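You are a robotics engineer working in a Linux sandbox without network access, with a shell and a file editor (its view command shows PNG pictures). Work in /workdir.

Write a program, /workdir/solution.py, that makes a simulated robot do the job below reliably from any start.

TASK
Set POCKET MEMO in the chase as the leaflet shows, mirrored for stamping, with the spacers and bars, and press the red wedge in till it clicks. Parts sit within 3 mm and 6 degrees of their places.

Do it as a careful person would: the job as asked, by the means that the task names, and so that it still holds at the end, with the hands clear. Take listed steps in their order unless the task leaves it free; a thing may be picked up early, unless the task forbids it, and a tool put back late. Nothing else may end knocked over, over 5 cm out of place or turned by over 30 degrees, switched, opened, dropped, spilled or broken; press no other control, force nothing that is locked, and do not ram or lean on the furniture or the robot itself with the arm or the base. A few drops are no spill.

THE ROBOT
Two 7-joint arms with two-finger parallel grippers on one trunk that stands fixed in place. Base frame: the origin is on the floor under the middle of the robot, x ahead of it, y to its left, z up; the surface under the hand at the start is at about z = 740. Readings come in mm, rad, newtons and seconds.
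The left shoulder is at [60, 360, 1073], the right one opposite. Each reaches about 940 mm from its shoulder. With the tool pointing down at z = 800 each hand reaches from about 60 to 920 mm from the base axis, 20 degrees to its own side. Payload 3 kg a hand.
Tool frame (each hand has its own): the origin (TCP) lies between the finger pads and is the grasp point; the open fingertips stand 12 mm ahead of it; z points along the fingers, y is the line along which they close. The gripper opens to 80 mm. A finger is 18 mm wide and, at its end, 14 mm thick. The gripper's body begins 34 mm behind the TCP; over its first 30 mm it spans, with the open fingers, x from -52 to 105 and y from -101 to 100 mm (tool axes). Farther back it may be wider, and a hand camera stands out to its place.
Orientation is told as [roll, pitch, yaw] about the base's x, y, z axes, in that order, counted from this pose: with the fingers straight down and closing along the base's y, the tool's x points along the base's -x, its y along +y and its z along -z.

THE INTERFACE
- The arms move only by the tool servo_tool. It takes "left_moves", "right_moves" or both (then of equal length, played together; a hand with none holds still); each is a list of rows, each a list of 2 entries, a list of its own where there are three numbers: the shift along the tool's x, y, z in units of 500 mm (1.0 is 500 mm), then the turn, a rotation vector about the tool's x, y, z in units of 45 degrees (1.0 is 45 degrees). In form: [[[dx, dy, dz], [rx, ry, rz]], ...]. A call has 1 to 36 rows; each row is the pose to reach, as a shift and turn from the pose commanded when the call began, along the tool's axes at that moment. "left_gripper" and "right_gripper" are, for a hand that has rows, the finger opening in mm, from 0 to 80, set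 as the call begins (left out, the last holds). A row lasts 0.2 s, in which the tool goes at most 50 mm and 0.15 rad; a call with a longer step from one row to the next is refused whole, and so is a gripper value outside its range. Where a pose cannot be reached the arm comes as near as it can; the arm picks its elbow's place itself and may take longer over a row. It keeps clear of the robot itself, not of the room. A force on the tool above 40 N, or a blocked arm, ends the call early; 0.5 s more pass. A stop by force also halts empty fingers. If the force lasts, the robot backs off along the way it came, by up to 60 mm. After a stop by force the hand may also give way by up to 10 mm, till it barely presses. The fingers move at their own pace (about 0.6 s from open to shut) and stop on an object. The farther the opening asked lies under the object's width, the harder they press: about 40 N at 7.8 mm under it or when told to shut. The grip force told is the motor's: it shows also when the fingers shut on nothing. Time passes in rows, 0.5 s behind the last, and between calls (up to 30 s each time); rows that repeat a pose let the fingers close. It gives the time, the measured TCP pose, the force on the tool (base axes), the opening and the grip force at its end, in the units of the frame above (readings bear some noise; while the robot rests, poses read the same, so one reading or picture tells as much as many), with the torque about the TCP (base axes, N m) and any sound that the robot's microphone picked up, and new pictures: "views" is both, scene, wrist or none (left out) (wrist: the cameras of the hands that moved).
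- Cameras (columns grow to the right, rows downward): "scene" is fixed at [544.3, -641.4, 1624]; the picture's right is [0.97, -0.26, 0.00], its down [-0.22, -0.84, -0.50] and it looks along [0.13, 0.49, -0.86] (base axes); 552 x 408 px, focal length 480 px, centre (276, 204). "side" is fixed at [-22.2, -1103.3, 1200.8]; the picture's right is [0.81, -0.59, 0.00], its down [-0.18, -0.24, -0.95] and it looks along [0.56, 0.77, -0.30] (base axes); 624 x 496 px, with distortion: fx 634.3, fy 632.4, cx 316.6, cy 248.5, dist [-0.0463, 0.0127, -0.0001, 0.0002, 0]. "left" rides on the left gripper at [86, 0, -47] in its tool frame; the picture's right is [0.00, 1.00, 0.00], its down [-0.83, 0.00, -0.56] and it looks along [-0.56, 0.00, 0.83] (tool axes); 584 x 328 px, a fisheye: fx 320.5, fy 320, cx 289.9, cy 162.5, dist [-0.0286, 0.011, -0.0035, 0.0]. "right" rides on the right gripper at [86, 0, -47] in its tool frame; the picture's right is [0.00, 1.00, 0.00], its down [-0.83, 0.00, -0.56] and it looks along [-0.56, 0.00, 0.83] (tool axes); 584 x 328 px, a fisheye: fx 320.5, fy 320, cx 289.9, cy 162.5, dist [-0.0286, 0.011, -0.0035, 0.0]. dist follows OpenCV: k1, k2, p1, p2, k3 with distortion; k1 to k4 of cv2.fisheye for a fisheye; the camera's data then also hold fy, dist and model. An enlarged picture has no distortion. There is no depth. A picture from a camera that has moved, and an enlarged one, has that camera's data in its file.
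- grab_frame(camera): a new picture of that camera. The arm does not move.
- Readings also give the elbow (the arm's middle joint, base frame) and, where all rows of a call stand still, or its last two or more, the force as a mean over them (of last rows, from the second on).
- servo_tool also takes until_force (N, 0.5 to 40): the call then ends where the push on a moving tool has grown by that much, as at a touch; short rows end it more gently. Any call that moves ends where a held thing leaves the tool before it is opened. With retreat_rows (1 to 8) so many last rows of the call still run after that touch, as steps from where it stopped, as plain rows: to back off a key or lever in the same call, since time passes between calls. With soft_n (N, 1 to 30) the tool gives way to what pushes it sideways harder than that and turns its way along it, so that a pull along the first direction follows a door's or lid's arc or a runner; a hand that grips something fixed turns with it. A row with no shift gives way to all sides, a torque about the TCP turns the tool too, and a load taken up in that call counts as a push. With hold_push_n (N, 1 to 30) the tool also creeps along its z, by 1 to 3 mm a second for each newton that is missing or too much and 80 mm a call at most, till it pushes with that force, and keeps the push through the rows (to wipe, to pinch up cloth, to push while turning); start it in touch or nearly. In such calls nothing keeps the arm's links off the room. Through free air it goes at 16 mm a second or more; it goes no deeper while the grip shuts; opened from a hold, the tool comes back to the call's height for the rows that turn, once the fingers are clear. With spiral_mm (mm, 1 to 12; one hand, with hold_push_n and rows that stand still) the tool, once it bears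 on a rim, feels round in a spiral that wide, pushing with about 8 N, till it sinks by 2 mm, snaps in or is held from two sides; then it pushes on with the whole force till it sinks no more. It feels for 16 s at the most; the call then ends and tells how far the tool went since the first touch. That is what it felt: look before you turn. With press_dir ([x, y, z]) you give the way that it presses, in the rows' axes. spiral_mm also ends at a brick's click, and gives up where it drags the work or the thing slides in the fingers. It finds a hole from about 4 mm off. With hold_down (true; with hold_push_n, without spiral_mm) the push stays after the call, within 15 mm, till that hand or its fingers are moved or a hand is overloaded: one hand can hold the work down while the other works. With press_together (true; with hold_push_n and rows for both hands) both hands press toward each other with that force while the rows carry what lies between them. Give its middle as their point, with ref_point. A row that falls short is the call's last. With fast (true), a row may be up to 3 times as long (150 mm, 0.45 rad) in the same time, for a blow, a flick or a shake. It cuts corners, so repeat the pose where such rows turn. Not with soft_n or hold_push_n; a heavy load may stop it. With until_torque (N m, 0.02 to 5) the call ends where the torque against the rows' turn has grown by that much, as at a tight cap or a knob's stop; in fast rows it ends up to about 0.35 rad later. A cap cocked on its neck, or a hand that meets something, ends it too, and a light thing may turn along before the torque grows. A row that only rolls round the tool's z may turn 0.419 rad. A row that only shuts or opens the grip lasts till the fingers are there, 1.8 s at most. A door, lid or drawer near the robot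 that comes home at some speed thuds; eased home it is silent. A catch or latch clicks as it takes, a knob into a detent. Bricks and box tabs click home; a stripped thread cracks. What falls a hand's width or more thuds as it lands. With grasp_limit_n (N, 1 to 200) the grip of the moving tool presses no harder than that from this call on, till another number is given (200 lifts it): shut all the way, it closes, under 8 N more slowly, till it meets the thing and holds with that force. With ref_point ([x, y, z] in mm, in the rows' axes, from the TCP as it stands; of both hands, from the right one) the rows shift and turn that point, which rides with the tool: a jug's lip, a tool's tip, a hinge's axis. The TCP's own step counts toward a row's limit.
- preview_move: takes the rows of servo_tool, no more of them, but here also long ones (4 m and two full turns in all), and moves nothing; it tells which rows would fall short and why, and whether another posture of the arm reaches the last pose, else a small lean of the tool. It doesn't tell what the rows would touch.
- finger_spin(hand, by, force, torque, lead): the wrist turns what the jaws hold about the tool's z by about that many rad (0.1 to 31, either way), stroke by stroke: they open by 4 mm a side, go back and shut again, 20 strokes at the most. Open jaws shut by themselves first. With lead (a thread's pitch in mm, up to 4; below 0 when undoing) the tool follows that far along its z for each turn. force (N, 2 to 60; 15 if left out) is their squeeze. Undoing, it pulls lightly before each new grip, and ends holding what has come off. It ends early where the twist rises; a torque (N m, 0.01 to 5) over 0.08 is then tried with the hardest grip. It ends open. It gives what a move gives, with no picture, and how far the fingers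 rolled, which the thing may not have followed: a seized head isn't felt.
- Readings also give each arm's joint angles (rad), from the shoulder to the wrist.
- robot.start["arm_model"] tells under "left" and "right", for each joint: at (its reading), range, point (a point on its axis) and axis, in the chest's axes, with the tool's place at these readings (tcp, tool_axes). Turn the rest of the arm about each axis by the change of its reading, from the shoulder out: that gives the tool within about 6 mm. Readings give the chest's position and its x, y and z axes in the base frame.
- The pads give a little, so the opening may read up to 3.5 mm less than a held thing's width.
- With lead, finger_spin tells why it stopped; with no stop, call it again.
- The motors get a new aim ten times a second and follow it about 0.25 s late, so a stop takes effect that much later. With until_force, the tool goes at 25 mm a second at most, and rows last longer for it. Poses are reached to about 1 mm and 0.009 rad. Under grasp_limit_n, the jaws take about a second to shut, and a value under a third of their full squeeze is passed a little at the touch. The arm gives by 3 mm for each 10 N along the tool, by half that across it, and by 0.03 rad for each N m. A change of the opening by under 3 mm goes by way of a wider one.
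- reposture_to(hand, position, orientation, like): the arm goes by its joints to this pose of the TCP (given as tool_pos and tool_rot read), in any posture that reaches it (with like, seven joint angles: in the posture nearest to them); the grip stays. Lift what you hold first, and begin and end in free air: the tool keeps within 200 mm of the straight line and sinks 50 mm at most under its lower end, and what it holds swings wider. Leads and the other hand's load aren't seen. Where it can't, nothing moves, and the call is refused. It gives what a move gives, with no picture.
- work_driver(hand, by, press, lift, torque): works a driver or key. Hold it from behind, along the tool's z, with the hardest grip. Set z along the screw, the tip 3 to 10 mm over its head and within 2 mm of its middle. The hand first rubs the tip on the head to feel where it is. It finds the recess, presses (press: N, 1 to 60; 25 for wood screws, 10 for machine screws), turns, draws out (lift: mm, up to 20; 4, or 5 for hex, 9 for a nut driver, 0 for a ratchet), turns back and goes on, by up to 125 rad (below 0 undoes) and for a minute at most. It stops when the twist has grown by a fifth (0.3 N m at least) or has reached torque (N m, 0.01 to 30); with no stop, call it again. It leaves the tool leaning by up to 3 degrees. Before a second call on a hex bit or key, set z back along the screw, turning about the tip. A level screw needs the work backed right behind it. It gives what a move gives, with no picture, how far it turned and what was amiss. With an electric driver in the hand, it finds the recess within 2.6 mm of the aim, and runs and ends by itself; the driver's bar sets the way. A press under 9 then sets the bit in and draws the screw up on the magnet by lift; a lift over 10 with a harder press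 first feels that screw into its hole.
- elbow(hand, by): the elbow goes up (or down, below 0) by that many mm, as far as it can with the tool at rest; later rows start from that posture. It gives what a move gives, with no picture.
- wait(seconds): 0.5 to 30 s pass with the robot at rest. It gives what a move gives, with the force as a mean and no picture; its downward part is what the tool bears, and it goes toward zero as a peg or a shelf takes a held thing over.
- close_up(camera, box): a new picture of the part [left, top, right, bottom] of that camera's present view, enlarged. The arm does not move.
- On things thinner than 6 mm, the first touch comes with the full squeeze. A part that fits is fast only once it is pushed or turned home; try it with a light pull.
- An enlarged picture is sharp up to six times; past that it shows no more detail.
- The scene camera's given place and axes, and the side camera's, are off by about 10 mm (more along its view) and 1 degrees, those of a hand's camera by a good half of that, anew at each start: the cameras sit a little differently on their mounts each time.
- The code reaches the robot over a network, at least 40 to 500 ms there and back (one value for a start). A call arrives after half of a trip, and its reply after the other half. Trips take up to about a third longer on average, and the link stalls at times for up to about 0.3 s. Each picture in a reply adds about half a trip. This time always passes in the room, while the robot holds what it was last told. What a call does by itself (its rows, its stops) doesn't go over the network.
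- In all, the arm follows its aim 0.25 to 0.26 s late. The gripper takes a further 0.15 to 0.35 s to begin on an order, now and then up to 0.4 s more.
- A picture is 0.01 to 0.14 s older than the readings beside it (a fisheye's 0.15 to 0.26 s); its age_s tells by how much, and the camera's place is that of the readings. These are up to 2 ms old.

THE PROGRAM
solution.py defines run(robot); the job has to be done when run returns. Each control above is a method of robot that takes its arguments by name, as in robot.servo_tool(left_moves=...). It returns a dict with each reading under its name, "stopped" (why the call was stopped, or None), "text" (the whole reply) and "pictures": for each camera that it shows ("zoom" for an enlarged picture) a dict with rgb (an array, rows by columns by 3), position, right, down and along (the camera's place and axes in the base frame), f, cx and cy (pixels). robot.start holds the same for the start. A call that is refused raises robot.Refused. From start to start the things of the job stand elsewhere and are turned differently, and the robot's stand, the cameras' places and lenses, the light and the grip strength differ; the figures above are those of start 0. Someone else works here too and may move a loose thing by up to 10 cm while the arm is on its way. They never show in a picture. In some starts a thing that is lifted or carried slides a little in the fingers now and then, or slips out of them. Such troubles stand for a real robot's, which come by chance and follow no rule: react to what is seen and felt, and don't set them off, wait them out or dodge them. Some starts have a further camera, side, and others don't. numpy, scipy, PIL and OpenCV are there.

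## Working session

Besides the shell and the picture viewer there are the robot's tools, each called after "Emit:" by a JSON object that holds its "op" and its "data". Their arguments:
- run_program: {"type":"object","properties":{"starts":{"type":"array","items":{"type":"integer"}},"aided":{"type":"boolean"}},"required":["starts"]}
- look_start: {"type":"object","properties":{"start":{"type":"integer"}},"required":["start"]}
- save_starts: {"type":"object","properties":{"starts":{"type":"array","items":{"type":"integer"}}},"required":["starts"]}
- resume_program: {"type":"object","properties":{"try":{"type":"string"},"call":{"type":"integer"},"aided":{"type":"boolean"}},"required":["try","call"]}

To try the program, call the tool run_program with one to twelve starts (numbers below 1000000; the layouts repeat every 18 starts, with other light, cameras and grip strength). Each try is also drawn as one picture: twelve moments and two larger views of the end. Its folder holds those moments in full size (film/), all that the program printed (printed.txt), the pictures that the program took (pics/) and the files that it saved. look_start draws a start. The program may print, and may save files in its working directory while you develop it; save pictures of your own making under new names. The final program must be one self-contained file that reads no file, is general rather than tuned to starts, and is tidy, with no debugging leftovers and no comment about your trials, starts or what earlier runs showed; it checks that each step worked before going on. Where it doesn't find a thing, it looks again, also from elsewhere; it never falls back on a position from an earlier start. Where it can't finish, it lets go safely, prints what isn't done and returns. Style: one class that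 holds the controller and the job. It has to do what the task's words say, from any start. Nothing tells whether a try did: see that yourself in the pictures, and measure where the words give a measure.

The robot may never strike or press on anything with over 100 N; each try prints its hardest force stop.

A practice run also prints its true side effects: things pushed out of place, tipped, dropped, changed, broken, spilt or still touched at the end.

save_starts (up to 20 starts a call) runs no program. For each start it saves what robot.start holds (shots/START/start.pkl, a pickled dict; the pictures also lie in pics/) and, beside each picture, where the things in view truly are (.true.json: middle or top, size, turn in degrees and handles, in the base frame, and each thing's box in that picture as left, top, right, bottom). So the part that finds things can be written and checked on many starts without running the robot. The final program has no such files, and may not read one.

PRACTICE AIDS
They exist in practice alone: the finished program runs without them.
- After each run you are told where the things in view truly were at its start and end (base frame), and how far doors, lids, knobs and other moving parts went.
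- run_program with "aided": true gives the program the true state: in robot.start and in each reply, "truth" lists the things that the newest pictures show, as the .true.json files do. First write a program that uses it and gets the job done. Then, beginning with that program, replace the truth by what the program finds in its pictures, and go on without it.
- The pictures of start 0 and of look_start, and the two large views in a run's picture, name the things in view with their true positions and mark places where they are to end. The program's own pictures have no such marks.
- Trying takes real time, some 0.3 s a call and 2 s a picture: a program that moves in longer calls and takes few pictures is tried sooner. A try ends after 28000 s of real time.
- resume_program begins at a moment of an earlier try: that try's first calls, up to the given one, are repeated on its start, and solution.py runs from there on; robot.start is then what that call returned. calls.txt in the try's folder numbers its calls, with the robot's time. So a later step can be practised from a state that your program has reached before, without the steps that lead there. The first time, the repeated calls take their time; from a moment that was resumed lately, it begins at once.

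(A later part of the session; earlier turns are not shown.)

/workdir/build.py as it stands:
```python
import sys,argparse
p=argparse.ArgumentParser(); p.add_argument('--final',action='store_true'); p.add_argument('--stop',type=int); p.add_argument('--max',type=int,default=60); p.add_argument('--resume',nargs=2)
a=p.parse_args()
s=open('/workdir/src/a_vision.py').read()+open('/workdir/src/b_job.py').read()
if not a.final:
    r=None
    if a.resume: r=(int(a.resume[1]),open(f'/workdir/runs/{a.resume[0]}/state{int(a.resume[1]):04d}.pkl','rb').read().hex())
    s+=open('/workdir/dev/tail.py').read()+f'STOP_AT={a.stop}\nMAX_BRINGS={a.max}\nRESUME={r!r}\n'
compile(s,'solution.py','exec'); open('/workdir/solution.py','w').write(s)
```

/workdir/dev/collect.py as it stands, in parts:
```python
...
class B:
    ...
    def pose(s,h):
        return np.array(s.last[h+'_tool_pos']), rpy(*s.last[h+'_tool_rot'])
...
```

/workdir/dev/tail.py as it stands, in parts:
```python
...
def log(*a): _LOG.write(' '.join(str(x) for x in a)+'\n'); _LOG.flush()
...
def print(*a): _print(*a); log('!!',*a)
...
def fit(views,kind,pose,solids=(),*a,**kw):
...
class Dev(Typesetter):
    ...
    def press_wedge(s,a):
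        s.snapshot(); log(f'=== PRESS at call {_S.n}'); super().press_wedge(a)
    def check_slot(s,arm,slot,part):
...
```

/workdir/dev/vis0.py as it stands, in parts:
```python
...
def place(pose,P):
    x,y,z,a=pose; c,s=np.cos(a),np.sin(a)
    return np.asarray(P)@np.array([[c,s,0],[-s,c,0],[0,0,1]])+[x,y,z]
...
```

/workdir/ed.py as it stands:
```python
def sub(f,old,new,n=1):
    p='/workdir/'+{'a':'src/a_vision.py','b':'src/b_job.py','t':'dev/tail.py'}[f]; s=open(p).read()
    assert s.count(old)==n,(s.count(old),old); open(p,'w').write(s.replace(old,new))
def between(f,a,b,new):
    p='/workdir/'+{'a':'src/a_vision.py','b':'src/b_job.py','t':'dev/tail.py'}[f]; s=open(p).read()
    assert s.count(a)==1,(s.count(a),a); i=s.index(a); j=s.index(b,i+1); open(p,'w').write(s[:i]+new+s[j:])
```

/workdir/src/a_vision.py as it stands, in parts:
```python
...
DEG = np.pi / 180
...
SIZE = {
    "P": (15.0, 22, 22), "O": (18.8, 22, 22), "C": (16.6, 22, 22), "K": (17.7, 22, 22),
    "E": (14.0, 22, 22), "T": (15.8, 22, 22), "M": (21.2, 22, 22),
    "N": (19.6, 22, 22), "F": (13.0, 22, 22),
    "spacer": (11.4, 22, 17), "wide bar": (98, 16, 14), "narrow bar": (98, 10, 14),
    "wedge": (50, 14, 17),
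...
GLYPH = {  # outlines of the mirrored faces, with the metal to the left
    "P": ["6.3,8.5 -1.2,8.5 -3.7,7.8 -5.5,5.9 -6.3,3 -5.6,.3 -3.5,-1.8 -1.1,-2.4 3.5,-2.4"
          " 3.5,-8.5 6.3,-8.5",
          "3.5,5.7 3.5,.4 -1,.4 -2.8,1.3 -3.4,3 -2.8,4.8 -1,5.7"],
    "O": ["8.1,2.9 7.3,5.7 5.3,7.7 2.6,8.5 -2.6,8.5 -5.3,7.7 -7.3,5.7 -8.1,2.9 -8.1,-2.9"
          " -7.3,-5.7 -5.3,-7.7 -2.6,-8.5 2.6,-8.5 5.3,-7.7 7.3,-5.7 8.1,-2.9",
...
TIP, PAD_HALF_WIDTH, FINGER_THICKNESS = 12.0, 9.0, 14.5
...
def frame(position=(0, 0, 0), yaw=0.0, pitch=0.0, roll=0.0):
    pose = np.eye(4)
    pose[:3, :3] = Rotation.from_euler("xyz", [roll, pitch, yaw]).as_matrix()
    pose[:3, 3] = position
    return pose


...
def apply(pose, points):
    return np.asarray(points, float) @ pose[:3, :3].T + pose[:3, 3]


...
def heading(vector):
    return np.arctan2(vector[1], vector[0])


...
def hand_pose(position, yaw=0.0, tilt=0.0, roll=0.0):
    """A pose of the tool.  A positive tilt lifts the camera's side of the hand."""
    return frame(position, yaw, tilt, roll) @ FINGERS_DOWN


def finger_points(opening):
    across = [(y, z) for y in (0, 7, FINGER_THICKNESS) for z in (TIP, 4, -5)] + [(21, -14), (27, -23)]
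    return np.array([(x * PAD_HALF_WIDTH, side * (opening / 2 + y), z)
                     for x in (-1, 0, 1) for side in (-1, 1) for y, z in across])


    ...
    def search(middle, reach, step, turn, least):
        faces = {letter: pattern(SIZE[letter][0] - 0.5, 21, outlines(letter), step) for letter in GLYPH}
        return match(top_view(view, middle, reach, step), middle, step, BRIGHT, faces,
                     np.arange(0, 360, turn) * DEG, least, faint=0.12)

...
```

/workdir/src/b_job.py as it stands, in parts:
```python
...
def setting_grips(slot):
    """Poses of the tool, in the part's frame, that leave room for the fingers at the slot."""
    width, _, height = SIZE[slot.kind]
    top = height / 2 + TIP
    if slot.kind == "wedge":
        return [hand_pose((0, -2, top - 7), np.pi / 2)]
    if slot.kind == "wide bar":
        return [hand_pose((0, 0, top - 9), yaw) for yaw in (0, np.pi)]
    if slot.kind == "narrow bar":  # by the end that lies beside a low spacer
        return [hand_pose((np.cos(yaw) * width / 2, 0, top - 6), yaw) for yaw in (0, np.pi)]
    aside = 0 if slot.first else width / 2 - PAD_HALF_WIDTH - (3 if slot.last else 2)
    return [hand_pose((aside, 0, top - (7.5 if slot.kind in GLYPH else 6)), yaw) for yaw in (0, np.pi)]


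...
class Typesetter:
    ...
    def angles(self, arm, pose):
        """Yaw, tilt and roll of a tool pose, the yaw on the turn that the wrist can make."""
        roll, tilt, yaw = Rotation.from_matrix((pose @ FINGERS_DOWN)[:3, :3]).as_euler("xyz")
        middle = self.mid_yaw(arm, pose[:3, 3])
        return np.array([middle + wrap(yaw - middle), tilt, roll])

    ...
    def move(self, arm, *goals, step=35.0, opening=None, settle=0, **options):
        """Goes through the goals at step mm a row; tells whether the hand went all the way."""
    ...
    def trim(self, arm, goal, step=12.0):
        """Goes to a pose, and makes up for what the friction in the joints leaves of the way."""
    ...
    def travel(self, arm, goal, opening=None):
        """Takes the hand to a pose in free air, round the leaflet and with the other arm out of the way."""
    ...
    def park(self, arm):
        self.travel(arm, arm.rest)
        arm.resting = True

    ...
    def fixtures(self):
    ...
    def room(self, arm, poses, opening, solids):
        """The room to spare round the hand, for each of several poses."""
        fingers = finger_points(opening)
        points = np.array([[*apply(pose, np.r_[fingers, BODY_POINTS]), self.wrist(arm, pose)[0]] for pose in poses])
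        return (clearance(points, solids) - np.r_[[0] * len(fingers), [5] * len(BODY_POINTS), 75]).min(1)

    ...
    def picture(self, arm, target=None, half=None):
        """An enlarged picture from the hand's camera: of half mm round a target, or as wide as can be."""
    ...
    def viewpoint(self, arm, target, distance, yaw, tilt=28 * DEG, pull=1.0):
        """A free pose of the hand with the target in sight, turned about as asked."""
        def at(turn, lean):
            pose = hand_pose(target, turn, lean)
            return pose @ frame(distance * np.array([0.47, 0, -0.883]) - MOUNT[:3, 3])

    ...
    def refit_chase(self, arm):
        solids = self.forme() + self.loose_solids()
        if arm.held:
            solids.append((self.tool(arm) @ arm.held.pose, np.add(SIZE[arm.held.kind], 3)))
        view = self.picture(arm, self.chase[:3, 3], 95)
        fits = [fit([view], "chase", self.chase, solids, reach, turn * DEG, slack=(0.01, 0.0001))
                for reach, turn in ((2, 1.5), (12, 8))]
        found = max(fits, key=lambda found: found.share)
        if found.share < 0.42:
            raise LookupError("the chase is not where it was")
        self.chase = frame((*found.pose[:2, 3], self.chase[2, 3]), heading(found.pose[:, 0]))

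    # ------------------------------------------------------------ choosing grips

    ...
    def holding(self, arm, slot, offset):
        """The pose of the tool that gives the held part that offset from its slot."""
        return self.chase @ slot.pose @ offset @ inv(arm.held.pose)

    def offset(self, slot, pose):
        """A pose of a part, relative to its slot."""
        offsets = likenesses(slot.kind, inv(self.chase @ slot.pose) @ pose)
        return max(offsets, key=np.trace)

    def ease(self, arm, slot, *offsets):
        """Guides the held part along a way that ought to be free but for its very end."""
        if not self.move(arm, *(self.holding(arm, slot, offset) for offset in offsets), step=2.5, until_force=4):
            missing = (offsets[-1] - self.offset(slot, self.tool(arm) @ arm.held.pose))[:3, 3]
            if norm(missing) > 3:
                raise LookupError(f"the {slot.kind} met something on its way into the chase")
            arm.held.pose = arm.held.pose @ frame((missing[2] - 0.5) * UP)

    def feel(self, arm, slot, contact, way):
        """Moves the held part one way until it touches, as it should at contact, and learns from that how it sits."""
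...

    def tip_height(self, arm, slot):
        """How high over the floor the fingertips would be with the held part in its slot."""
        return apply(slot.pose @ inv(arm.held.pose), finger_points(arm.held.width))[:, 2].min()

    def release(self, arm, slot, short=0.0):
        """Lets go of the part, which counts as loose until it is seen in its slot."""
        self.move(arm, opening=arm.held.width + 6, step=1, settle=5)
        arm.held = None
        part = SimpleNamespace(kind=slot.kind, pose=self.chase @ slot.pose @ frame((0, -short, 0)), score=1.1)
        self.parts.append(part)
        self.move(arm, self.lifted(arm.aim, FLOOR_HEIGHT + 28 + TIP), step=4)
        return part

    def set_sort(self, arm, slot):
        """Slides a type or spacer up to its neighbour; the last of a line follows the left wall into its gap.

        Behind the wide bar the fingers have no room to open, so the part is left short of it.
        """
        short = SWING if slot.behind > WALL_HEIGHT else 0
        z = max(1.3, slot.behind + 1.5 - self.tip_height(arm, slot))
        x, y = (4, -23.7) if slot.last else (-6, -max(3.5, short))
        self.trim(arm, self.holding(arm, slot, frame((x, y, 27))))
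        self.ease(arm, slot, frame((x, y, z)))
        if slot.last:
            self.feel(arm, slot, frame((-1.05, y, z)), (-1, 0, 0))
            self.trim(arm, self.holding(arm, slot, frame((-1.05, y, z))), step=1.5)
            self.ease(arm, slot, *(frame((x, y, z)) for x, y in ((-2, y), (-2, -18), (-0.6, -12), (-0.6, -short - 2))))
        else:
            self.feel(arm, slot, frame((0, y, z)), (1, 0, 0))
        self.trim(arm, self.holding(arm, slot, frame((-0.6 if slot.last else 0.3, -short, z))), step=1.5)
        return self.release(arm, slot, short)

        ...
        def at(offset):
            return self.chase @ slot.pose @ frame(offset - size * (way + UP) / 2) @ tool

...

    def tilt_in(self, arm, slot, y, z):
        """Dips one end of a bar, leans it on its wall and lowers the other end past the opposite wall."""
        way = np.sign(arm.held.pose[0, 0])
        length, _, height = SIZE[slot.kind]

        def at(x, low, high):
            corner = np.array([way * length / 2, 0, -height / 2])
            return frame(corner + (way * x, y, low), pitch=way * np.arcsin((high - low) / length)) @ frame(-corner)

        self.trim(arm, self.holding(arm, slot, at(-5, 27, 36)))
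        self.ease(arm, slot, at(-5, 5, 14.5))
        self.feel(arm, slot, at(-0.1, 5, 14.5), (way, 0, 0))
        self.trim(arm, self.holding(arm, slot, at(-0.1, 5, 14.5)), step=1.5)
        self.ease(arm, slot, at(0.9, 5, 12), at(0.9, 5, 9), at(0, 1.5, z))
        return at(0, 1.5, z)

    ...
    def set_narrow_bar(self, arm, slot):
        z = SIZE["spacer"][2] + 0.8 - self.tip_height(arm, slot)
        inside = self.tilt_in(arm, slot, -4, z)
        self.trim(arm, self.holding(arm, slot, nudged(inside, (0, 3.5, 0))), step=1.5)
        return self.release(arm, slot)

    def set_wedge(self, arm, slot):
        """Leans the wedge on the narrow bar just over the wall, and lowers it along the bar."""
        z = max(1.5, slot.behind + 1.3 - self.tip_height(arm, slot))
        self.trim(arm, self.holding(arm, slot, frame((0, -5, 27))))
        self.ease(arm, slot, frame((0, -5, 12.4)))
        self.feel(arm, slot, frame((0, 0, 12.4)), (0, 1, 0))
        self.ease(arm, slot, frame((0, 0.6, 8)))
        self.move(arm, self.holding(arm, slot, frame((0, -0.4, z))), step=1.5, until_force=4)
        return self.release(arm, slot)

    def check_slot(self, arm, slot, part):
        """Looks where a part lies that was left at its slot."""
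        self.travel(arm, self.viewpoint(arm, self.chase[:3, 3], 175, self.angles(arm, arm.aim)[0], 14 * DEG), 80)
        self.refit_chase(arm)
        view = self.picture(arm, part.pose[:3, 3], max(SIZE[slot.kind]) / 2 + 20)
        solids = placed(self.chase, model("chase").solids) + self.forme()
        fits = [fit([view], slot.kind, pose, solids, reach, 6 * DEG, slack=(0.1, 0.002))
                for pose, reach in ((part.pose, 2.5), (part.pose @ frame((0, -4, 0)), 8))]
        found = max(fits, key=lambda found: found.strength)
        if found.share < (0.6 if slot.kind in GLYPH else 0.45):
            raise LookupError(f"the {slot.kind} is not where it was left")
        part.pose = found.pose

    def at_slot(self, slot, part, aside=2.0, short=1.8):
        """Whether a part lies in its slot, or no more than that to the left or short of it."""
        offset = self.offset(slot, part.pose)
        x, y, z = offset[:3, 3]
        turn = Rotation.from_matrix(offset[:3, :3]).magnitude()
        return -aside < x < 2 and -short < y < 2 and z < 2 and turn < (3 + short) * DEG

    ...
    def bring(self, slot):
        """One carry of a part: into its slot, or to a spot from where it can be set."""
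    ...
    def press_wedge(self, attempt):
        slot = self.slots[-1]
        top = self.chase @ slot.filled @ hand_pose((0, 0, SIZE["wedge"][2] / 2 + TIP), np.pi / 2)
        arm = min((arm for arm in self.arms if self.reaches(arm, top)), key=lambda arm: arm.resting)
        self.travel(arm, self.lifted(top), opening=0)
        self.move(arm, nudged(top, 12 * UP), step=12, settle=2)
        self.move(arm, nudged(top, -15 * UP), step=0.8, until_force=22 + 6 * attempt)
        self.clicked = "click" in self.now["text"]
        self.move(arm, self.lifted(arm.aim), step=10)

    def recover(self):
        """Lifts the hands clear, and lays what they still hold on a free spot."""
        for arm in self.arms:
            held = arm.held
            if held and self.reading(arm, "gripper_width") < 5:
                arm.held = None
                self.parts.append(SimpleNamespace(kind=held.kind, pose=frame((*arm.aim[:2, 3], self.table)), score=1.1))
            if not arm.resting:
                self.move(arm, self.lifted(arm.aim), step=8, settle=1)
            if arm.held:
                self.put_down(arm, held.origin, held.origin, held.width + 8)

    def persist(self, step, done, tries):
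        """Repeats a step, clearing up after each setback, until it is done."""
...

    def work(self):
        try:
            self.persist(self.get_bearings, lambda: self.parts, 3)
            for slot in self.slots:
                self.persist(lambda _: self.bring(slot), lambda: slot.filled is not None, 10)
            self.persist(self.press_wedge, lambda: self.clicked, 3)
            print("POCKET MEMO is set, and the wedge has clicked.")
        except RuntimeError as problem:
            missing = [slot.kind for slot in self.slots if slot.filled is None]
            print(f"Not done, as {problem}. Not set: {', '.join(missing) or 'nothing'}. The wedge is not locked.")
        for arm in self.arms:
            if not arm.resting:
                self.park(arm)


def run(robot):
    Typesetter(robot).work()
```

```bash
cd /workdir && L=runs/022_start20/log.txt; awk '/BRING M at call 349/,/BRING M at call 357/' $L | grep fit | cut -c1-170; awk '/BRING O at call 385/,/BRING O at call 400/' $L | tail -6| cut -c1-200; awk '/BRING O at call 400/,/BRING spacer at call 586/' $L | grep -E "take [a-zO]+ .*share|view_held|set_sort|feel|recognise" | cut -c1-160 | head -32; awk '/BRING narrow bar at call 603/,0' $L | tail -25 | grep -v refit | cut -c1-160
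```

```text
   fit[354] recognise M (589.8 198.3 754.1 y-171.1 p-0.2 r0.1) d[ 0.3 -0.1 -1.1] share 0.92/0.82/115 true [590.0, 198.0] z[744.0, 767.0] y-171.0 t0
   fit[356] take M (586.3 194.9 754.1 y180.0 p-0.2 r0.1) d[-3.5 -3.5  0. ] share 0.22/0.15/65 true [674.0, 158.0] z[744.0, 767.0] y-171.0 t0
[397] t698 l take (400.3 -188.5 765.7 y-48.5 p-0.5 r-0.1) e[-1.  -1.6  0.7] F[0.8, 0.3, 0.9] w36.1 
[398] t701 l take (400.3 -188.5 765.7 y-48.5 p-0.5 r-0.1) e[-1.  -1.6  0.8] F[-0.9, 0.1, -0.1] w21.0 
[399] t702 l set_part (614.3 49.7 818.2 y-89.9 p0.0 r0.0) e[-159.9 -176.    -3.8] F[1.0, 1.4, -0.1] w0.2 STOP row 7 (left hand): the held thing left the tool; the commanded pose is now the measured on
!! Trying again: the left hand was stopped on its way.
[400] t703 l recover (454.4 -126.3 814.4 y-59.2 p-0.6 r-0.1) e[-1.2 -1.5 -0.3] F[0.2, 0.7, -0.8] w0.2 
=== BRING O at call 400
   fit[408] recognise O (400.3 -190.6 751.3 y-48.8 p-0.1 r-0.3) d[ 0.3 -0.   0.1] share 0.78/0.66/121 true [400.0, -190.0] z[740.0, 763.0] y-49.0 t0
   fit[411] take O (400.1 -189.7 751.2 y-49.4 p-0.1 r-0.3) d[-0.2  0.9 -0. ] share 0.70/0.63/63 true [400.0, -190.0] z[740.0, 763.0] y-49.0 t0
   fit[419] view_held O (614.2 50.2 804.6 y-90.1 p1.1 r-0.1) d[0.2 1.7 0.7] share 0.71/0.59/63 true [614.0, 47.0] z[792.0, 816.0] y-90.0 t0
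[421] t740 l set_sort (605.4 55.8 800.7 y-90.5 p-0.9 r0.1) e[ 0.8 -0.   0.7] F[0.2, 0.4, -1.2] w21.5 
[422] t741 l set_sort (605.4 55.8 800.7 y-90.5 p-0.9 r0.1) e[ 0.4 -1.1 -0.5] F[0.5, 0.6, -1.5] w21.5 
[423] t742 l set_sort (605.4 55.8 800.7 y-90.5 p-0.9 r0.1) e[-0.1  0.4 -0.6] F[0.4, -0.3, -0.4] w21.5 
[424] t744 l set_sort (605.4 55.8 775.3 y-90.5 p-0.9 r0.1) e[ 0.8  0.7 -0.5] F[0.3, -0.1, -0.1] w21.5 
[425] t746 l feel (605.3 45.3 775.3 y-90.5 p-0.9 r0.1) e[-0.   6.9 -0.8] F[-0.1, -0.4, -0.1] w21.5 STOP row 7 (left hand): touch
[426] t747 l set_sort (605.4 51.9 775.3 y-90.5 p-0.9 r0.1) e[ 0.   0.5 -0.8] F[-0.2, 0.4, -0.4] w21.5 
[427] t748 l set_sort (605.4 51.9 775.3 y-90.5 p-0.9 r0.1) e[ 0.  -0.6  0.5] F[-1.2, 0.0, -1.1] w21.5 
   fit[441] recognise spacer (712.9 76.9 748.7 y10.0 p0.1 r0.0) d[0.3 0.  0.1] share 0.86/0.71/57 true [713.0, 77.0] z[740.0, 757.0] y10.0 t0
   fit[443] take spacer (712.4 76.9 748.7 y9.6 p0.1 r-0.0) d[-0.5 -0.  -0. ] share 0.66/0.58/32 true [713.0, 77.0] z[740.0, 757.0] y10.0 t0
   fit[450] view_held spacer (616.4 62.2 800.0 y-89.6 p1.2 r-0.3) d[ 0.2 -2.2 -1.9] share 0.96/0.77/27 true [616.0, 64.0] z[793.0, 810.0] y-90.0 t0
[452] t789 l set_sort (590.4 65.4 798.6 y-90.1 p-0.9 r0.2) e[1.1 0.4 0.4] F[0.7, -0.1, -0.4] w20.5 
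[453] t790 l set_sort (590.4 65.4 798.6 y-90.1 p-0.9 r0.2) e[-0.2  0.4 -0.7] F[-0.1, -0.3, -0.2] w20.5 
[454] t792 l set_sort (590.4 65.4 775.4 y-90.1 p-0.9 r0.2) e[-0.4 -0.3  7.7] F[-1.1, -0.4, 0.9] w20.5 STOP row 9 (left hand): touch
   fit[465] recognise spacer (711.7 77.5 747.7 y9.8 p-0.1 r-0.1) d[ 0.2 -0.  -0.8] share 0.84/0.63/57 true [712.0, 78.0] z[740.0, 757.0] y10.0 t0
   fit[467] take spacer (712.3 78.1 747.6 y10.6 p-0.1 r-0.1) d[ 0.6  0.6 -0. ] share 0.81/0.71/32 true [712.0, 78.0] z[740.0, 757.0] y10.0 t0
   fit[472] view_held spacer (614.7 62.2 803.0 y-89.9 p1.0 r-0.0) d[ 0.3 -1.3 -0.8] share 0.89/0.79/27 true [615.0, 64.0] z[796.0, 813.0] y-90.0 t0
[474] t828 l set_sort (590.3 66.6 797.9 y-89.9 p-1.2 r-0.0) e[-0.4  0.7  0.4] F[-0.4, -0.1, -0.1] w20.8 
[475] t830 l set_sort (590.3 66.6 775.4 y-89.9 p-1.2 r-0.0) e[-0.1  0.4  6.7] F[-1.0, -0.3, 0.2] w20.8 STOP row 9 (left hand): touch
   fit[486] recognise spacer (711.8 77.1 748.2 y10.3 p-0.2 r0.0) d[ 0.3  0.4 -0.3] share 0.81/0.67/57 true [712.0, 77.0] z[740.0, 757.0] y10.0 t0
   fit[488] take spacer (711.8 77.1 748.2 y10.8 p-0.2 r0.0) d[-0.1  0.  -0. ] share 0.75/0.65/32 true [712.0, 77.0] z[740.0, 757.0] y10.0 t0
   fit[494] view_held spacer (615.9 63.1 804.3 y-90.0 p-0.4 r0.1) d[ 0.1 -1.5 -1. ] share 0.89/0.78/27 true [616.0, 64.0] z[797.0, 815.0] y-90.0 t1
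[496] t868 l set_sort (590.9 64.5 797.6 y-90.4 p0.7 r-0.1) e[ 0.3 -1.   0.1] F[0.3, 0.7, -0.3] w21.0 
[497] t868 l set_sort (590.9 64.5 797.6 y-90.4 p0.7 r-0.1) e[-0.4 -0.   0.2] F[0.2, 1.2, 0.9] w21.0 
[498] t871 l set_sort (590.9 64.5 775.3 y-90.4 p0.7 r-0.1) e[-0.2  1.1  7.1] F[0.1, -0.4, -0.2] w21.0 STOP row 8 (left hand): touch
   fit[509] recognise spacer (711.0 77.3 747.9 y10.6 p-0.1 r-0.0) d[ 0.2  0.3 -0.6] share 0.79/0.63/57 true [711.0, 77.0] z[740.0, 757.0] y10.0 t0
   fit[511] take spacer (711.1 77.3 747.8 y10.7 p-0.1 r-0.0) d[ 0.1 -0.1 -0. ] share 0.81/0.70/32 true [711.0, 77.0] z[740.0, 757.0] y10.0 t0
   fit[517] view_held spacer (614.4 61.7 802.4 y-90.3 p-0.0 r0.1) d[ 0.3 -1.8 -0.8] share 0.81/0.72/27 true [614.0, 63.0] z[796.0, 813.0] y-91.0 t0
[519] t907 l set_sort (590.5 67.1 797.6 y-90.6 p0.2 r0.1) e[ 0.4  1.2 -1.2] F[0.3, -0.1, 0.1] w21.2 
[520] t908 l set_sort (590.5 67.1 797.6 y-90.6 p0.2 r0.1) e[-0.3  0.2 -0.2] F[0.5, 0.5, -0.3] w21.2 
[616] t1081 r set_part (598.4 69.5 818.2 y90.1 p0.0 r0.0) e[-0.2  1.4  0.5] F[-0.2, 0.6, -1.2] w9.0 
   fit[617] view_held narrow bar (598.1 21.3 806.4 y-89.9 p1.1 r0.0) d[-0.2 -1.  -0.6] share 0.79/0.58/19 true [597.0, 23.0] z[800.0, 814.0] y89.0 t0
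[619] t1082 r tilt_in (594.7 72.3 803.3 y90.0 p-4.1 r0.0) e[0.3 0.5 0.1] F[-0.1, -0.2, -0.2] w9.0 
[620] t1084 r tilt_in (594.7 72.2 781.8 y90.0 p-4.4 r0.0) e[ 0.6  0.5 -0.2] F[0.0, 0.1, -0.3] w9.0 
[621] t1087 r feel (594.8 62.8 781.8 y90.0 p-4.4 r0.0) e[-0.7  3.9 -0.7] F[0.3, 0.1, 0.0] w9.0 STOP row 11 (right hand): touch
   FELT [-0.6  0.   0. ]
[622] t1088 r tilt_in (594.8 66.6 781.7 y90.0 p-4.4 r0.0) e[ 0.6 -0.1 -0.7] F[0.2, 0.0, 0.3] w9.0 
[623] t1090 r tilt_in (594.8 66.7 777.5 y90.0 p-4.0 r0.0) e[0.8 0.4 0.4] F[0.6, 1.5, 0.5] w9.0 STOP row 4 (right hand): touch
[624] t1091 r set_narrow_bar (598.3 66.7 778.4 y90.0 p-4.0 r0.0) e[-1.7  0.2 -0.3] F[-1.0, 3.7, 0.8] w9.0 
[625] t1092 r set_narrow_bar (598.3 66.7 778.4 y90.0 p-4.0 r0.0) e[-0.3 -0.1  0.3] F[-1.7, 3.2, -1.2] w9.0 
[626] t1094 r release (598.3 66.7 778.4 y90.0 p-4.0 r0.0) e[-0.4  0.   0.1] F[-0.2, -0.5, 0.7] w16.0 
[627] t1096 r release (598.3 66.7 788.2 y90.0 p-4.0 r0.0) e[ 0.6 -1.  -0.8] F[0.1, 0.5, -1.0] w16.0 
[628] t1098 r check_slot (621.1 50.1 851.1 y90.0 p14.0 r0.0) e[ 1.6 -0.1 -2.2] F[-0.6, -0.6, -0.6] w79.9 
   fit[630] check_slot narrow bar (595.9 19.8 754.7 y-88.0 p-0.0 r0.0) d[-2.7 -0.6 -0. ] share 0.71/0.65/31 true [596.0, 20.0] z[748.0, 762.0] y92.0 t0
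   fit[630] check_slot narrow bar (595.9 19.8 754.6 y-88.0 p-0.0 r0.0) d[ 1.3 -0.6 -0. ] share 0.71/0.65/31 true [596.0, 20.0] z[748.0, 762.0] y92.0 t0
   SLOT narrow bar (0.2 -2.2 -0.0 y1.9 p-0.0 r0.0) ('vs true', [-0.1, -0.2], 92.0, 0, [748.0, 762.0])
!! Trying again: the narrow bar does not sit in its place.
[631] t1099 r recover (621.6 50.1 850.4 y90.0 p14.0 r0.0) e[ 1.1 -0.1 -1.5] F[1.1, -0.3, 0.5] w79.9 
=== BRING narrow bar at call 631
!! Not done, as dev limit. Not set: narrow bar, wedge. The wedge is not locked.
[632] t1103 r park (380.0 -390.0 1080.0 y0.0 p0.0 r0.0) e[-1.4 -2.1  1.1] F[-0.3, 0.2, 0.0] w79.9 
```

```bash
cd /workdir && python3 - <<'E'
from ed import *
between('b','    def tip_height','    def release','''    def fingertips(self, arm, slot):
        """Where in the chase the fingertips would be with the held part in its slot."""
        points = finger_points(arm.held.width)
        return apply(slot.pose @ inv(arm.held.pose), points[points[:, 2] == TIP])

''')
sub('b','self.tip_height(arm, slot)','self.fingertips(arm, slot)[:, 2].min()',3)
sub('b','''        x, y = (4, -23.7) if slot.last else (-6, -max(3.5, short))
''','''        beside = slot.pose[0, 3] + SIZE[slot.kind][0] / 2 - self.fingertips(arm, slot)[:, 0].max()
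        x, y = (min(4, beside - 1.3), -23.7) if slot.last else (-6, -max(3.5, short))
''')
sub('b','(3 if slot.last else 2)','(4 if slot.last else 3)')
between('b','        def at(x, low, high):','    def set_wedge','''        def at(x, low, high, short=0):
            corner = np.array([way * length / 2, 0, -height / 2])
            slope = np.arcsin((high - low) / length)
            return frame(corner + (way * x, y - short, low), pitch=way * slope) @ frame(-corner)

        self.trim(arm, self.holding(arm, slot, at(-5, 27, 36, short)))
        self.ease(arm, slot, at(-5, 5, 14.5, short), at(-5, 5, 14.5))
        self.feel(arm, slot, at(-0.1, 5, 14.5), (way, 0, 0))
        self.trim(arm, self.holding(arm, slot, at(-0.1, 5, 14.5)), step=1.5)
        self.ease(arm, slot, at(0.6, 5, 12), at(0.6, 5, max(z, 9)), at(-z / 20, 1.5, z))
        self.trim(arm, self.holding(arm, slot, at(-z / 20, 1.5, z)), step=1.5)
        return self.release(arm, slot, -y)

    def set_wide_bar(self, arm, slot):
        """Lays the bar across the middle of the open part of the chase, where the fingers have room."""
        return self.tilt_in(arm, slot, -22, 1.5, 0)

    def set_narrow_bar(self, arm, slot):
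        return self.tilt_in(arm, slot, -0.5, SIZE["spacer"][2] + 0.8 - self.fingertips(arm, slot)[:, 2].min(), 3.5)

''')
sub('b','def tilt_in(self, arm, slot, y, z):','def tilt_in(self, arm, slot, y, z, short):')
sub('t',"super().press_wedge(a)","super().press_wedge(a); s.check_slot(min(s.arms,key=lambda a:a.resting),s.slots[-1],SimpleNamespace(pose=s.chase@s.slots[-1].pose))")
E
python3 build.py --resume 022_start20 631 --max 4
```

```text
(no output)
```

Emit:
{"op": "resume_program", "data": {"try": "022_start20", "call": 631, "aided": true}}

```text
start 20: the program ran to its end; ended at 1207 s after 62 calls; force stops 0; side effects: none; picture: runs/023_start20/film.png
truly, at the start (base frame, mm): letter p type middle [578.0, -374.0, 752.0], turned 1.0 degrees; letter o type middle [401.0, -190.0, 752.0], turned -48.0 degrees; letter c type middle [539.0, 314.0, 752.0], turned -42.0 degrees; letter k type middle [521.0, 28.0, 752.0], turned 9.0 degrees; letter e type middle [589.0, 336.0, 752.0], turned 54.0 degrees; letter t type middle [459.0, -244.0, 752.0], turned 85.0 degrees; blank spacer middle [771.0, -147.0, 748.0], turned -144.0 degrees; letter m type middle [634.0, 260.0, 756.0], turned -140.0 degrees; letter e type middle [623.0, 103.0, 752.0], turned 89.0 degrees; letter m type middle [590.0, 198.0, 756.0], turned -171.0 degrees; letter o type middle [626.0, -364.0, 752.0], turned -171.0 degrees; blank spacer middle [713.0, 77.0, 748.0], turned 10.0 degrees; wide bar middle [548.0, 393.0, 747.0], turned -25.0 degrees; narrow bar middle [842.0, -208.0, 747.0], turned -131.0 degrees; locking wedge middle [711.0, -401.0, 748.0], turned 79.0 degrees; type galley middle [650.0, 215.0, 744.0], turned -90.0 degrees
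truly, at the end (base frame, mm): letter p type middle [652.0, -22.0, 760.0], turned -90.0 degrees; letter o type middle [815.0, 529.0, 752.0], turned -31.0 degrees; letter c type middle [652.0, 13.0, 760.0], turned -90.0 degrees; letter k type middle [652.0, 30.0, 760.0], turned -90.0 degrees; letter e type middle [652.0, 46.0, 760.0], turned -90.0 degrees; letter t type middle [652.0, 61.0, 760.0], turned -90.0 degrees; blank spacer middle [614.0, -24.0, 756.0], turned -90.0 degrees; letter m type middle [614.0, -7.0, 760.0], turned -90.0 degrees; letter e type middle [614.0, 10.0, 760.0], turned -90.0 degrees; letter m type middle [614.0, 29.0, 760.0], turned -90.0 degrees; letter o type middle [652.0, -5.0, 760.0], turned 90.0 degrees; blank spacer middle [713.0, 77.0, 748.0], turned 10.0 degrees; wide bar middle [633.0, 20.0, 755.0], turned -90.0 degrees; narrow bar middle [598.0, 20.0, 755.0], turned 90.0 degrees; locking wedge middle [585.0, 20.0, 757.0], turned 90.0 degrees
Not done, as a step failed again and again. Not set: nothing. The wedge is not locked.
```

```bash
cd /workdir && grep -v -E "refit|examine|park" runs/023_start20/log.txt | cut -c1-200
```

```text
=== BRING narrow bar at call 631
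   fit[636] recognise narrow bar (595.4 20.1 755.4 y90.9 p0.0 r-0.2) d[0.  0.6 1. ] share 0.83/0.75/78 true [596.0, 20.0] z[748.0, 762.0] y91.0 t0
   fit[636] recognise narrow bar (594.8 20.1 753.1 y90.8 p-0.1 r89.9) d[-0.6  0.7  0.7] share 0.62/0.45/78 true [596.0, 20.0] z[748.0, 762.0] y91.0 t0
[637] t1112 r push (583.8 20.1 790.2 y0.0 p25.0 r-0.0) e[-0.5  1.   3.5] F[-0.1, -0.6, -0.9] w40.1 
[638] t1114 r push (583.8 20.1 771.8 y0.0 p25.0 r-0.0) e[-0.6 -0.7  2.7] F[-0.5, 0.0, -0.7] w40.1 
[639] t1116 r push (592.0 20.1 771.8 y0.0 p25.0 r-0.0) e[-2.5  0.6  3.5] F[-1.3, 0.4, 0.5] w40.1 STOP row 9 (right hand): touch
[640] t1117 r push (586.5 20.7 775.3 y0.0 p25.0 r0.4) e[ 1.   0.9 -0.4] F[-0.4, 0.3, 1.0] w40.1 
[641] t1119 r check_slot (650.2 20.0 851.1 y0.0 p14.0 r0.0) e[-2.  -1.1 -1.4] F[-1.4, 0.4, 0.6] w79.9 
   fit[643] check_slot narrow bar (597.9 20.2 754.7 y-89.9 p-0.0 r-0.0) d[-0.2  0.1 -0. ] share 0.77/0.73/26 true [598.0, 20.0] z[748.0, 762.0] y90.0 t0
   fit[643] check_slot narrow bar (597.5 20.2 754.7 y-90.5 p-0.0 r0.0) d[ 3.5  0.1 -0. ] share 0.73/0.67/30 true [598.0, 20.0] z[748.0, 762.0] y90.0 t0
   SLOT narrow bar (-0.3 -0.4 -0.0 y0.1 p-0.0 r-0.0) ('vs true', [-0.1, 0.2], 90.0, 0, [748.0, 762.0])
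=== BRING wedge at call 643
   fit[648] recognise wedge (710.5 -401.0 748.1 y79.4 p0.0 r0.3) d[-0.  -0.3 -0.7] share 0.78/0.60/74 true [711.0, -401.0] z[740.0, 757.0] y79.0 t0
   fit[648] recognise wedge (711.3 -401.2 748.5 y79.3 p0.0 r89.9) d[ 0.8 -0.5  1.3] share 0.65/0.45/74 true [711.0, -401.0] z[740.0, 757.0] y79.0 t0
[649] t1129 r take (708.6 -400.6 810.2 y-10.6 p0.3 r-0.0) e[-0.2  0.3  1.6] F[0.8, -0.7, -0.5] w63.8 
   fit[650] take wedge (710.7 -400.6 748.1 y-100.8 p-0.0 r-0.3) d[ 0.2  0.4 -0. ] share 0.86/0.63/42 true [711.0, -401.0] z[740.0, 757.0] y79.0 t0
[651] t1130 r take (708.8 -400.3 777.6 y-10.8 p0.3 r-0.0) e[ 1.  -1.5  1. ] F[-0.2, 0.3, -0.6] w63.8 
[652] t1131 r take (708.8 -400.3 777.6 y-10.8 p0.3 r-0.0) e[ 0.3 -0.7  1. ] F[-0.2, 0.0, -0.5] w63.8 
[653] t1132 r take (708.8 -400.3 777.6 y-10.8 p0.3 r-0.0) e[-0.1  1.  -0.5] F[0.4, 0.9, -0.6] w63.8 
[654] t1133 r take (708.8 -400.3 777.6 y-10.8 p0.3 r-0.0) e[-0.1  0.9 -0.4] F[-0.2, -0.5, -0.2] w63.8 
[655] t1135 r take (708.8 -400.3 761.6 y-10.8 p0.3 r-0.0) e[-0.7 -0.5 -0.8] F[0.0, 0.5, 0.2] w63.8 
[656] t1137 r take (708.8 -400.3 761.6 y-10.8 p0.3 r-0.0) e[-0.7 -0.5 -0.8] F[0.0, 0.5, 0.2] w49.0 
[657] t1142 r set_part (584.3 19.8 818.2 y0.0 p0.0 r0.0) e[-0.1 -0.4 -0.4] F[0.4, 0.4, 0.1] w49.0 
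   fit[658] view_held wedge (588.2 19.4 802.6 y-90.0 p-0.2 r-0.2) d[ 1.4  0.1 -2.5] share 0.79/0.56/42 true [587.0, 19.0] z[795.0, 812.0] y90.0 t0
[660] t1144 r set_wedge (578.1 20.1 797.6 y-0.0 p0.1 r0.1) e[ 0.5  0.3 -0.4] F[0.5, -0.2, -0.6] w49.0 
[661] t1146 r set_wedge (578.1 20.1 783.0 y-0.0 p0.1 r0.1) e[-0.1 -0.1  0.1] F[-0.1, 0.3, -0.4] w49.0 
[662] t1149 r feel (587.6 20.1 783.0 y-0.0 p0.1 r0.1) e[-2.8 -0.1 -0.2] F[0.1, -0.9, 1.1] w49.0 STOP row 14 (right hand): touch
   FELT [ 0.  -1.7 -0. ]
[663] t1150 r set_wedge (585.4 20.1 778.6 y-0.0 p0.1 r0.1) e[-0.9  0.2  2.5] F[-1.6, 0.3, -0.5] w49.0 STOP row 2 (right hand): touch
[664] t1151 r set_wedge (584.4 20.1 778.0 y-0.0 p0.1 r0.1) e[0.1 0.1 3. ] F[-0.8, -0.3, -0.2] w49.0 STOP row 2 (right hand): touch
[665] t1153 r release (584.5 20.2 781.0 y0.0 p0.2 r0.1) e[1.6 0.1 0. ] F[-0.6, 0.6, -0.2] w56.0 
[666] t1154 r release (584.5 20.2 788.2 y0.0 p0.2 r0.1) e[ 2.4 -0.3  0.7] F[-0.3, -0.6, 0.5] w56.0 
[667] t1156 r check_slot (650.2 20.2 851.1 y0.0 p14.0 r0.0) e[ 1.6 -0.6  2.8] F[0.2, 0.0, -0.2] w79.9 
   fit[669] check_slot wedge (585.1 20.2 756.2 y-90.0 p0.0 r0.0) d[-1.   0.1 -0. ] share 0.92/0.77/26 true [585.0, 20.0] z[749.0, 766.0] y90.0 t0
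   fit[669] check_slot wedge (585.1 20.8 756.2 y-90.0 p0.0 r-0.0) d[ 3.1  0.7 -0. ] share 0.88/0.74/26 true [585.0, 20.0] z[749.0, 766.0] y90.0 t0
   SLOT wedge (0.0 -0.9 -0.0 y0.0 p0.0 r0.0) ('vs true', [0.1, 0.2], 90.0, 0, [749.0, 766.0])
=== PRESS at call 669
[670] t1159 r press_wedge (585.1 20.2 810.2 y0.0 p-0.0 r0.0) e[2.8 0.8 1.6] F[-0.4, -0.5, 0.0] w0.1 
[671] t1160 r press_wedge (585.1 20.2 788.7 y0.0 p-0.0 r0.0) e[ 0.  -0.4 -1. ] F[0.1, -1.1, -0.1] w0.1 
[672] t1166 r press_wedge (585.1 20.2 761.7 y0.0 p-0.0 r0.0) e[-0.2 -1.2 15.7] F[-0.8, 0.1, 0.1] w0.1 STOP heard: snap row 27 (right hand): touch
[673] t1168 r press_wedge (584.9 19.0 810.2 y0.1 p0.1 r0.1) e[-0.2 -0.2 -0.1] F[0.7, 0.0, -0.2] w0.1 
[674] t1170 r check_slot (650.1 20.3 851.1 y0.1 p14.0 r0.0) e[-1.1 -0.8  1.3] F[0.2, 0.2, 0.4] w79.7 
   fit[676] check_slot wedge (585.0 20.2 756.2 y-90.2 p0.0 r-0.0) d[-0.9 -0.   0. ] share 0.96/0.85/26 true [585.0, 20.0] z[748.0, 765.0] y90.0 t0
   fit[676] check_slot wedge (584.9 20.2 756.2 y-89.9 p0.0 r-0.0) d[ 3. -0. -0.] share 0.96/0.85/26 true [585.0, 20.0] z[748.0, 765.0] y90.0 t0
   SLOT wedge (0.1 -1.0 -0.0 y-0.0 p0.0 r-0.0) ('vs true', [-0.1, 0.2], 90.0, 0, [748.0, 765.0])
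[677] t1172 r recover (649.7 20.0 851.5 y0.1 p14.0 r0.0) e[-0.7 -0.5  0.9] F[0.3, 0.3, 0.2] w79.7 
=== PRESS at call 677
[678] t1174 r press_wedge (585.1 20.2 810.2 y0.1 p-0.0 r0.0) e[-3.3 -0.5  0.7] F[0.2, -0.2, 0.2] w0.0 
[679] t1176 r press_wedge (585.1 20.2 788.7 y0.1 p-0.0 r0.0) e[-0.7  0.7 -1.6] F[0.0, 0.2, 0.4] w0.0 
[680] t1182 r press_wedge (585.1 20.2 761.7 y0.1 p-0.0 r0.0) e[ 0.8  1.1 15.8] F[-1.2, -0.6, 1.5] w0.0 STOP row 29 (right hand): touch
[681] t1184 r press_wedge (585.9 21.3 810.2 y0.2 p-0.2 r-0.0) e[ 0.5 -0.2 -0.9] F[0.3, 0.2, 0.1] w0.0 
[682] t1186 r check_slot (650.1 20.4 851.1 y0.2 p14.0 r-0.0) e[ 1.1  0.5 -0.8] F[-0.5, -0.4, -0.2] w79.8 
   fit[684] check_slot wedge (585.0 20.2 756.2 y-90.0 p-0.0 r-0.0) d[-0.9 -0.  -0. ] share 0.96/0.86/26 true [585.0, 20.0] z[748.0, 765.0] y90.0 t0
   fit[684] check_slot wedge (585.2 20.2 756.2 y-90.3 p0.0 r-0.0) d[ 3.2 -0.   0. ] share 0.69/0.62/26 true [585.0, 20.0] z[748.0, 765.0] y90.0 t0
   SLOT wedge (0.0 -1.0 -0.0 y0.0 p-0.0 r-0.0) ('vs true', [0.0, 0.2], 90.0, 0, [748.0, 765.0])
[685] t1187 r recover (650.4 20.5 850.9 y0.2 p14.0 r-0.0) e[ 0.9  0.3 -0.5] F[-0.8, 0.2, -0.4] w79.8 
=== PRESS at call 685
[686] t1190 r press_wedge (585.1 20.2 810.2 y0.0 p-0.0 r0.0) e[ 0.3 -2.7  1.3] F[-0.1, 0.3, -0.3] w0.1 
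[687] t1191 r press_wedge (585.1 20.2 788.7 y0.0 p-0.0 r0.0) e[0.3 0.2 0.8] F[0.6, 0.6, 0.6] w0.1 
[688] t1199 r press_wedge (585.1 20.2 761.7 y0.0 p-0.0 r0.0) e[ 0.1  0.5 15.8] F[-1.3, -1.0, 1.2] w0.1 STOP row 35 (right hand): touch
[689] t1200 r press_wedge (585.2 20.7 810.2 y-0.3 p0.1 r-0.0) e[ 0.9 -0.8 -1.7] F[0.5, 0.8, 0.3] w0.1 
[690] t1203 r check_slot (650.1 20.1 851.1 y-0.3 p14.0 r0.0) e[ 1.6  2.3 -2.2] F[-0.1, -0.1, 0.4] w79.7 
   fit[692] check_slot wedge (585.1 20.3 756.2 y-90.0 p0.0 r0.0) d[-0.9  0.2  0. ] share 1.00/0.89/26 true [585.0, 20.0] z[748.0, 765.0] y90.0 t0
   fit[692] check_slot wedge (585.1 20.3 756.2 y-90.0 p0.0 r-0.0) d[3.1 0.2 0. ] share 0.65/0.59/26 true [585.0, 20.0] z[748.0, 765.0] y90.0 t0
   SLOT wedge (0.1 -1.0 0.0 y-0.0 p0.0 r0.0) ('vs true', [0.1, 0.3], 90.0, 0, [748.0, 765.0])
!! Not done, as a step failed again and again. Not set: nothing. The wedge is not locked.
```

```bash
cd /workdir && python3 - <<'E'
from ed import *
sub('b','hand_pose((0, -2, top - 7), np.pi / 2)','hand_pose((0, -2, top - 10), np.pi / 2)')
between('b','        self.ease(arm, slot, frame((0, 0.6, 8)))','        return self.release(arm, slot)\n\n    def check_slot','''        self.move(arm, self.holding(arm, slot, frame((0, 3, 12.4))), step=1)
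        self.ease(arm, slot, frame((0, 3, 8)), frame((0, -0.3, 6)), frame((0, -0.3, z)), force=10)
''')
sub('b','def ease(self, arm, slot, *offsets):','def ease(self, arm, slot, *offsets, force=4):')
sub('b','for offset in offsets), step=2.5, until_force=4):','for offset in offsets), step=2.5, until_force=force):')
sub('b','''self.clicked = "click" in self.now["text"]''','''self.clicked = any(sound in self.now["text"] for sound in ("click", "snap"))''')
between('b','    def check_slot','    def at_slot','''    def look_into_chase(self, arm):
        self.travel(arm, self.viewpoint(arm, self.chase[:3, 3], 175, self.angles(arm, arm.aim)[0], 14 * DEG), 80)
        return self.refit_chase(arm)

    def check_slot(self, arm, slot, part):
        """Looks where a part lies that was left at its slot."""
        self.look_into_chase(arm)
        view = self.picture(arm, part.pose[:3, 3], max(SIZE[slot.kind]) / 2 + 20)
        fits = [fit([view], slot.kind, pose, self.fixtures(), reach, 6 * DEG, slack=(0.1, 0.002))
                for pose, reach in ((part.pose, 2.5), (part.pose @ frame((0, -4, 0)), 8))]
        found = max(fits, key=lambda found: found.strength)
        if found.share < (0.6 if slot.kind in GLYPH else 0.45):
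            raise LookupError(f"the {slot.kind} is not where it was left")
        part.pose = found.pose

''')
sub('b','''        self.chase = frame((*found.pose[:2, 3], self.chase[2, 3]), heading(found.pose[:, 0]))
''','''        self.chase = frame((*found.pose[:2, 3], self.chase[2, 3]), heading(found.pose[:, 0]))
        return view
''')
sub('b','''    def recover(self):''','''    def inspect(self):
        """The parts of the locked forme that are not seen in their places."""
        view, amiss = self.look_into_chase(min(self.arms, key=lambda arm: arm.resting)), []
        for slot in self.slots:
            pose, slot.filled = self.chase @ slot.filled, None
            found = fit([view], slot.kind, pose, self.fixtures(), 2, 3 * DEG, slack=(0.1, 0.002))
            slot.filled = inv(self.chase) @ pose
            if found.share < 0.4 or norm(self.offset(slot, found.pose)[:2, 3]) > 3:
                amiss.append(slot.kind)
        return amiss

    def recover(self):''')
between('b','    def work(self):','def run(robot)','''    def stand_clear(self, _):
        self.recover()
        for arm in self.arms:
            if not arm.resting:
                self.park(arm)

    def work(self):
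        try:
            self.persist(self.get_bearings, lambda: self.parts, 3)
            for slot in self.slots:
                self.persist(lambda _: self.bring(slot), lambda: slot.filled is not None, 10)
            self.persist(self.press_wedge, lambda: self.clicked, 3)
            amiss = self.inspect()
            print("The wedge has clicked;", f"not seen in place: {', '.join(amiss)}." if amiss else "all is in place.")
        except (RuntimeError, LookupError, self.robot.Refused) as problem:
            missing = [slot.kind for slot in self.slots if slot.filled is None]
            print(f"Stopped, as {problem}. Not set: {', '.join(missing) or 'nothing'}.",
                  "The wedge has clicked." if self.clicked else "The wedge is not locked.")
        try:
            self.persist(self.stand_clear, lambda: all(arm.resting for arm in self.arms), 3)
        except RuntimeError:
            print("The hands could not be drawn back.")


''')
sub('t',"super().press_wedge(a); s.check_slot(min(s.arms,key=lambda a:a.resting),s.slots[-1],SimpleNamespace(pose=s.chase@s.slots[-1].pose))","super().press_wedge(a)")
E
python3 build.py
cat > sm.sh <<'E'
#!/bin/bash
# sm.sh RUNPREFIX : summary
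for d in /workdir/runs/$1*; do echo "# $d"; python3 - $d/log.txt <<'P'
import sys,re
out=[]
for l in open(sys.argv[1]):
    l=l.strip()
    if l.startswith('==='): out.append('| '+l.replace('=== ','').replace('BRING ','').replace(' at call ','@'))
    elif l.startswith('SLOT'):
        m=re.search(r'\((\S+) (\S+) \S+ y(\S+)',l); out.append('(%s,%s,%s°)'%m.groups())
    elif l.startswith('FELT'):
        v=max(map(float,re.findall(r'-?\d+\.?\d*',l)),key=abs); out.append('f%.1f'%v)
    elif l.startswith('!!'): out.append('['+l[3:].replace('Trying again: ','')+']')
print(' '.join(out))
P
done
E
chmod +x sm.sh
```

```text
(no output)
```

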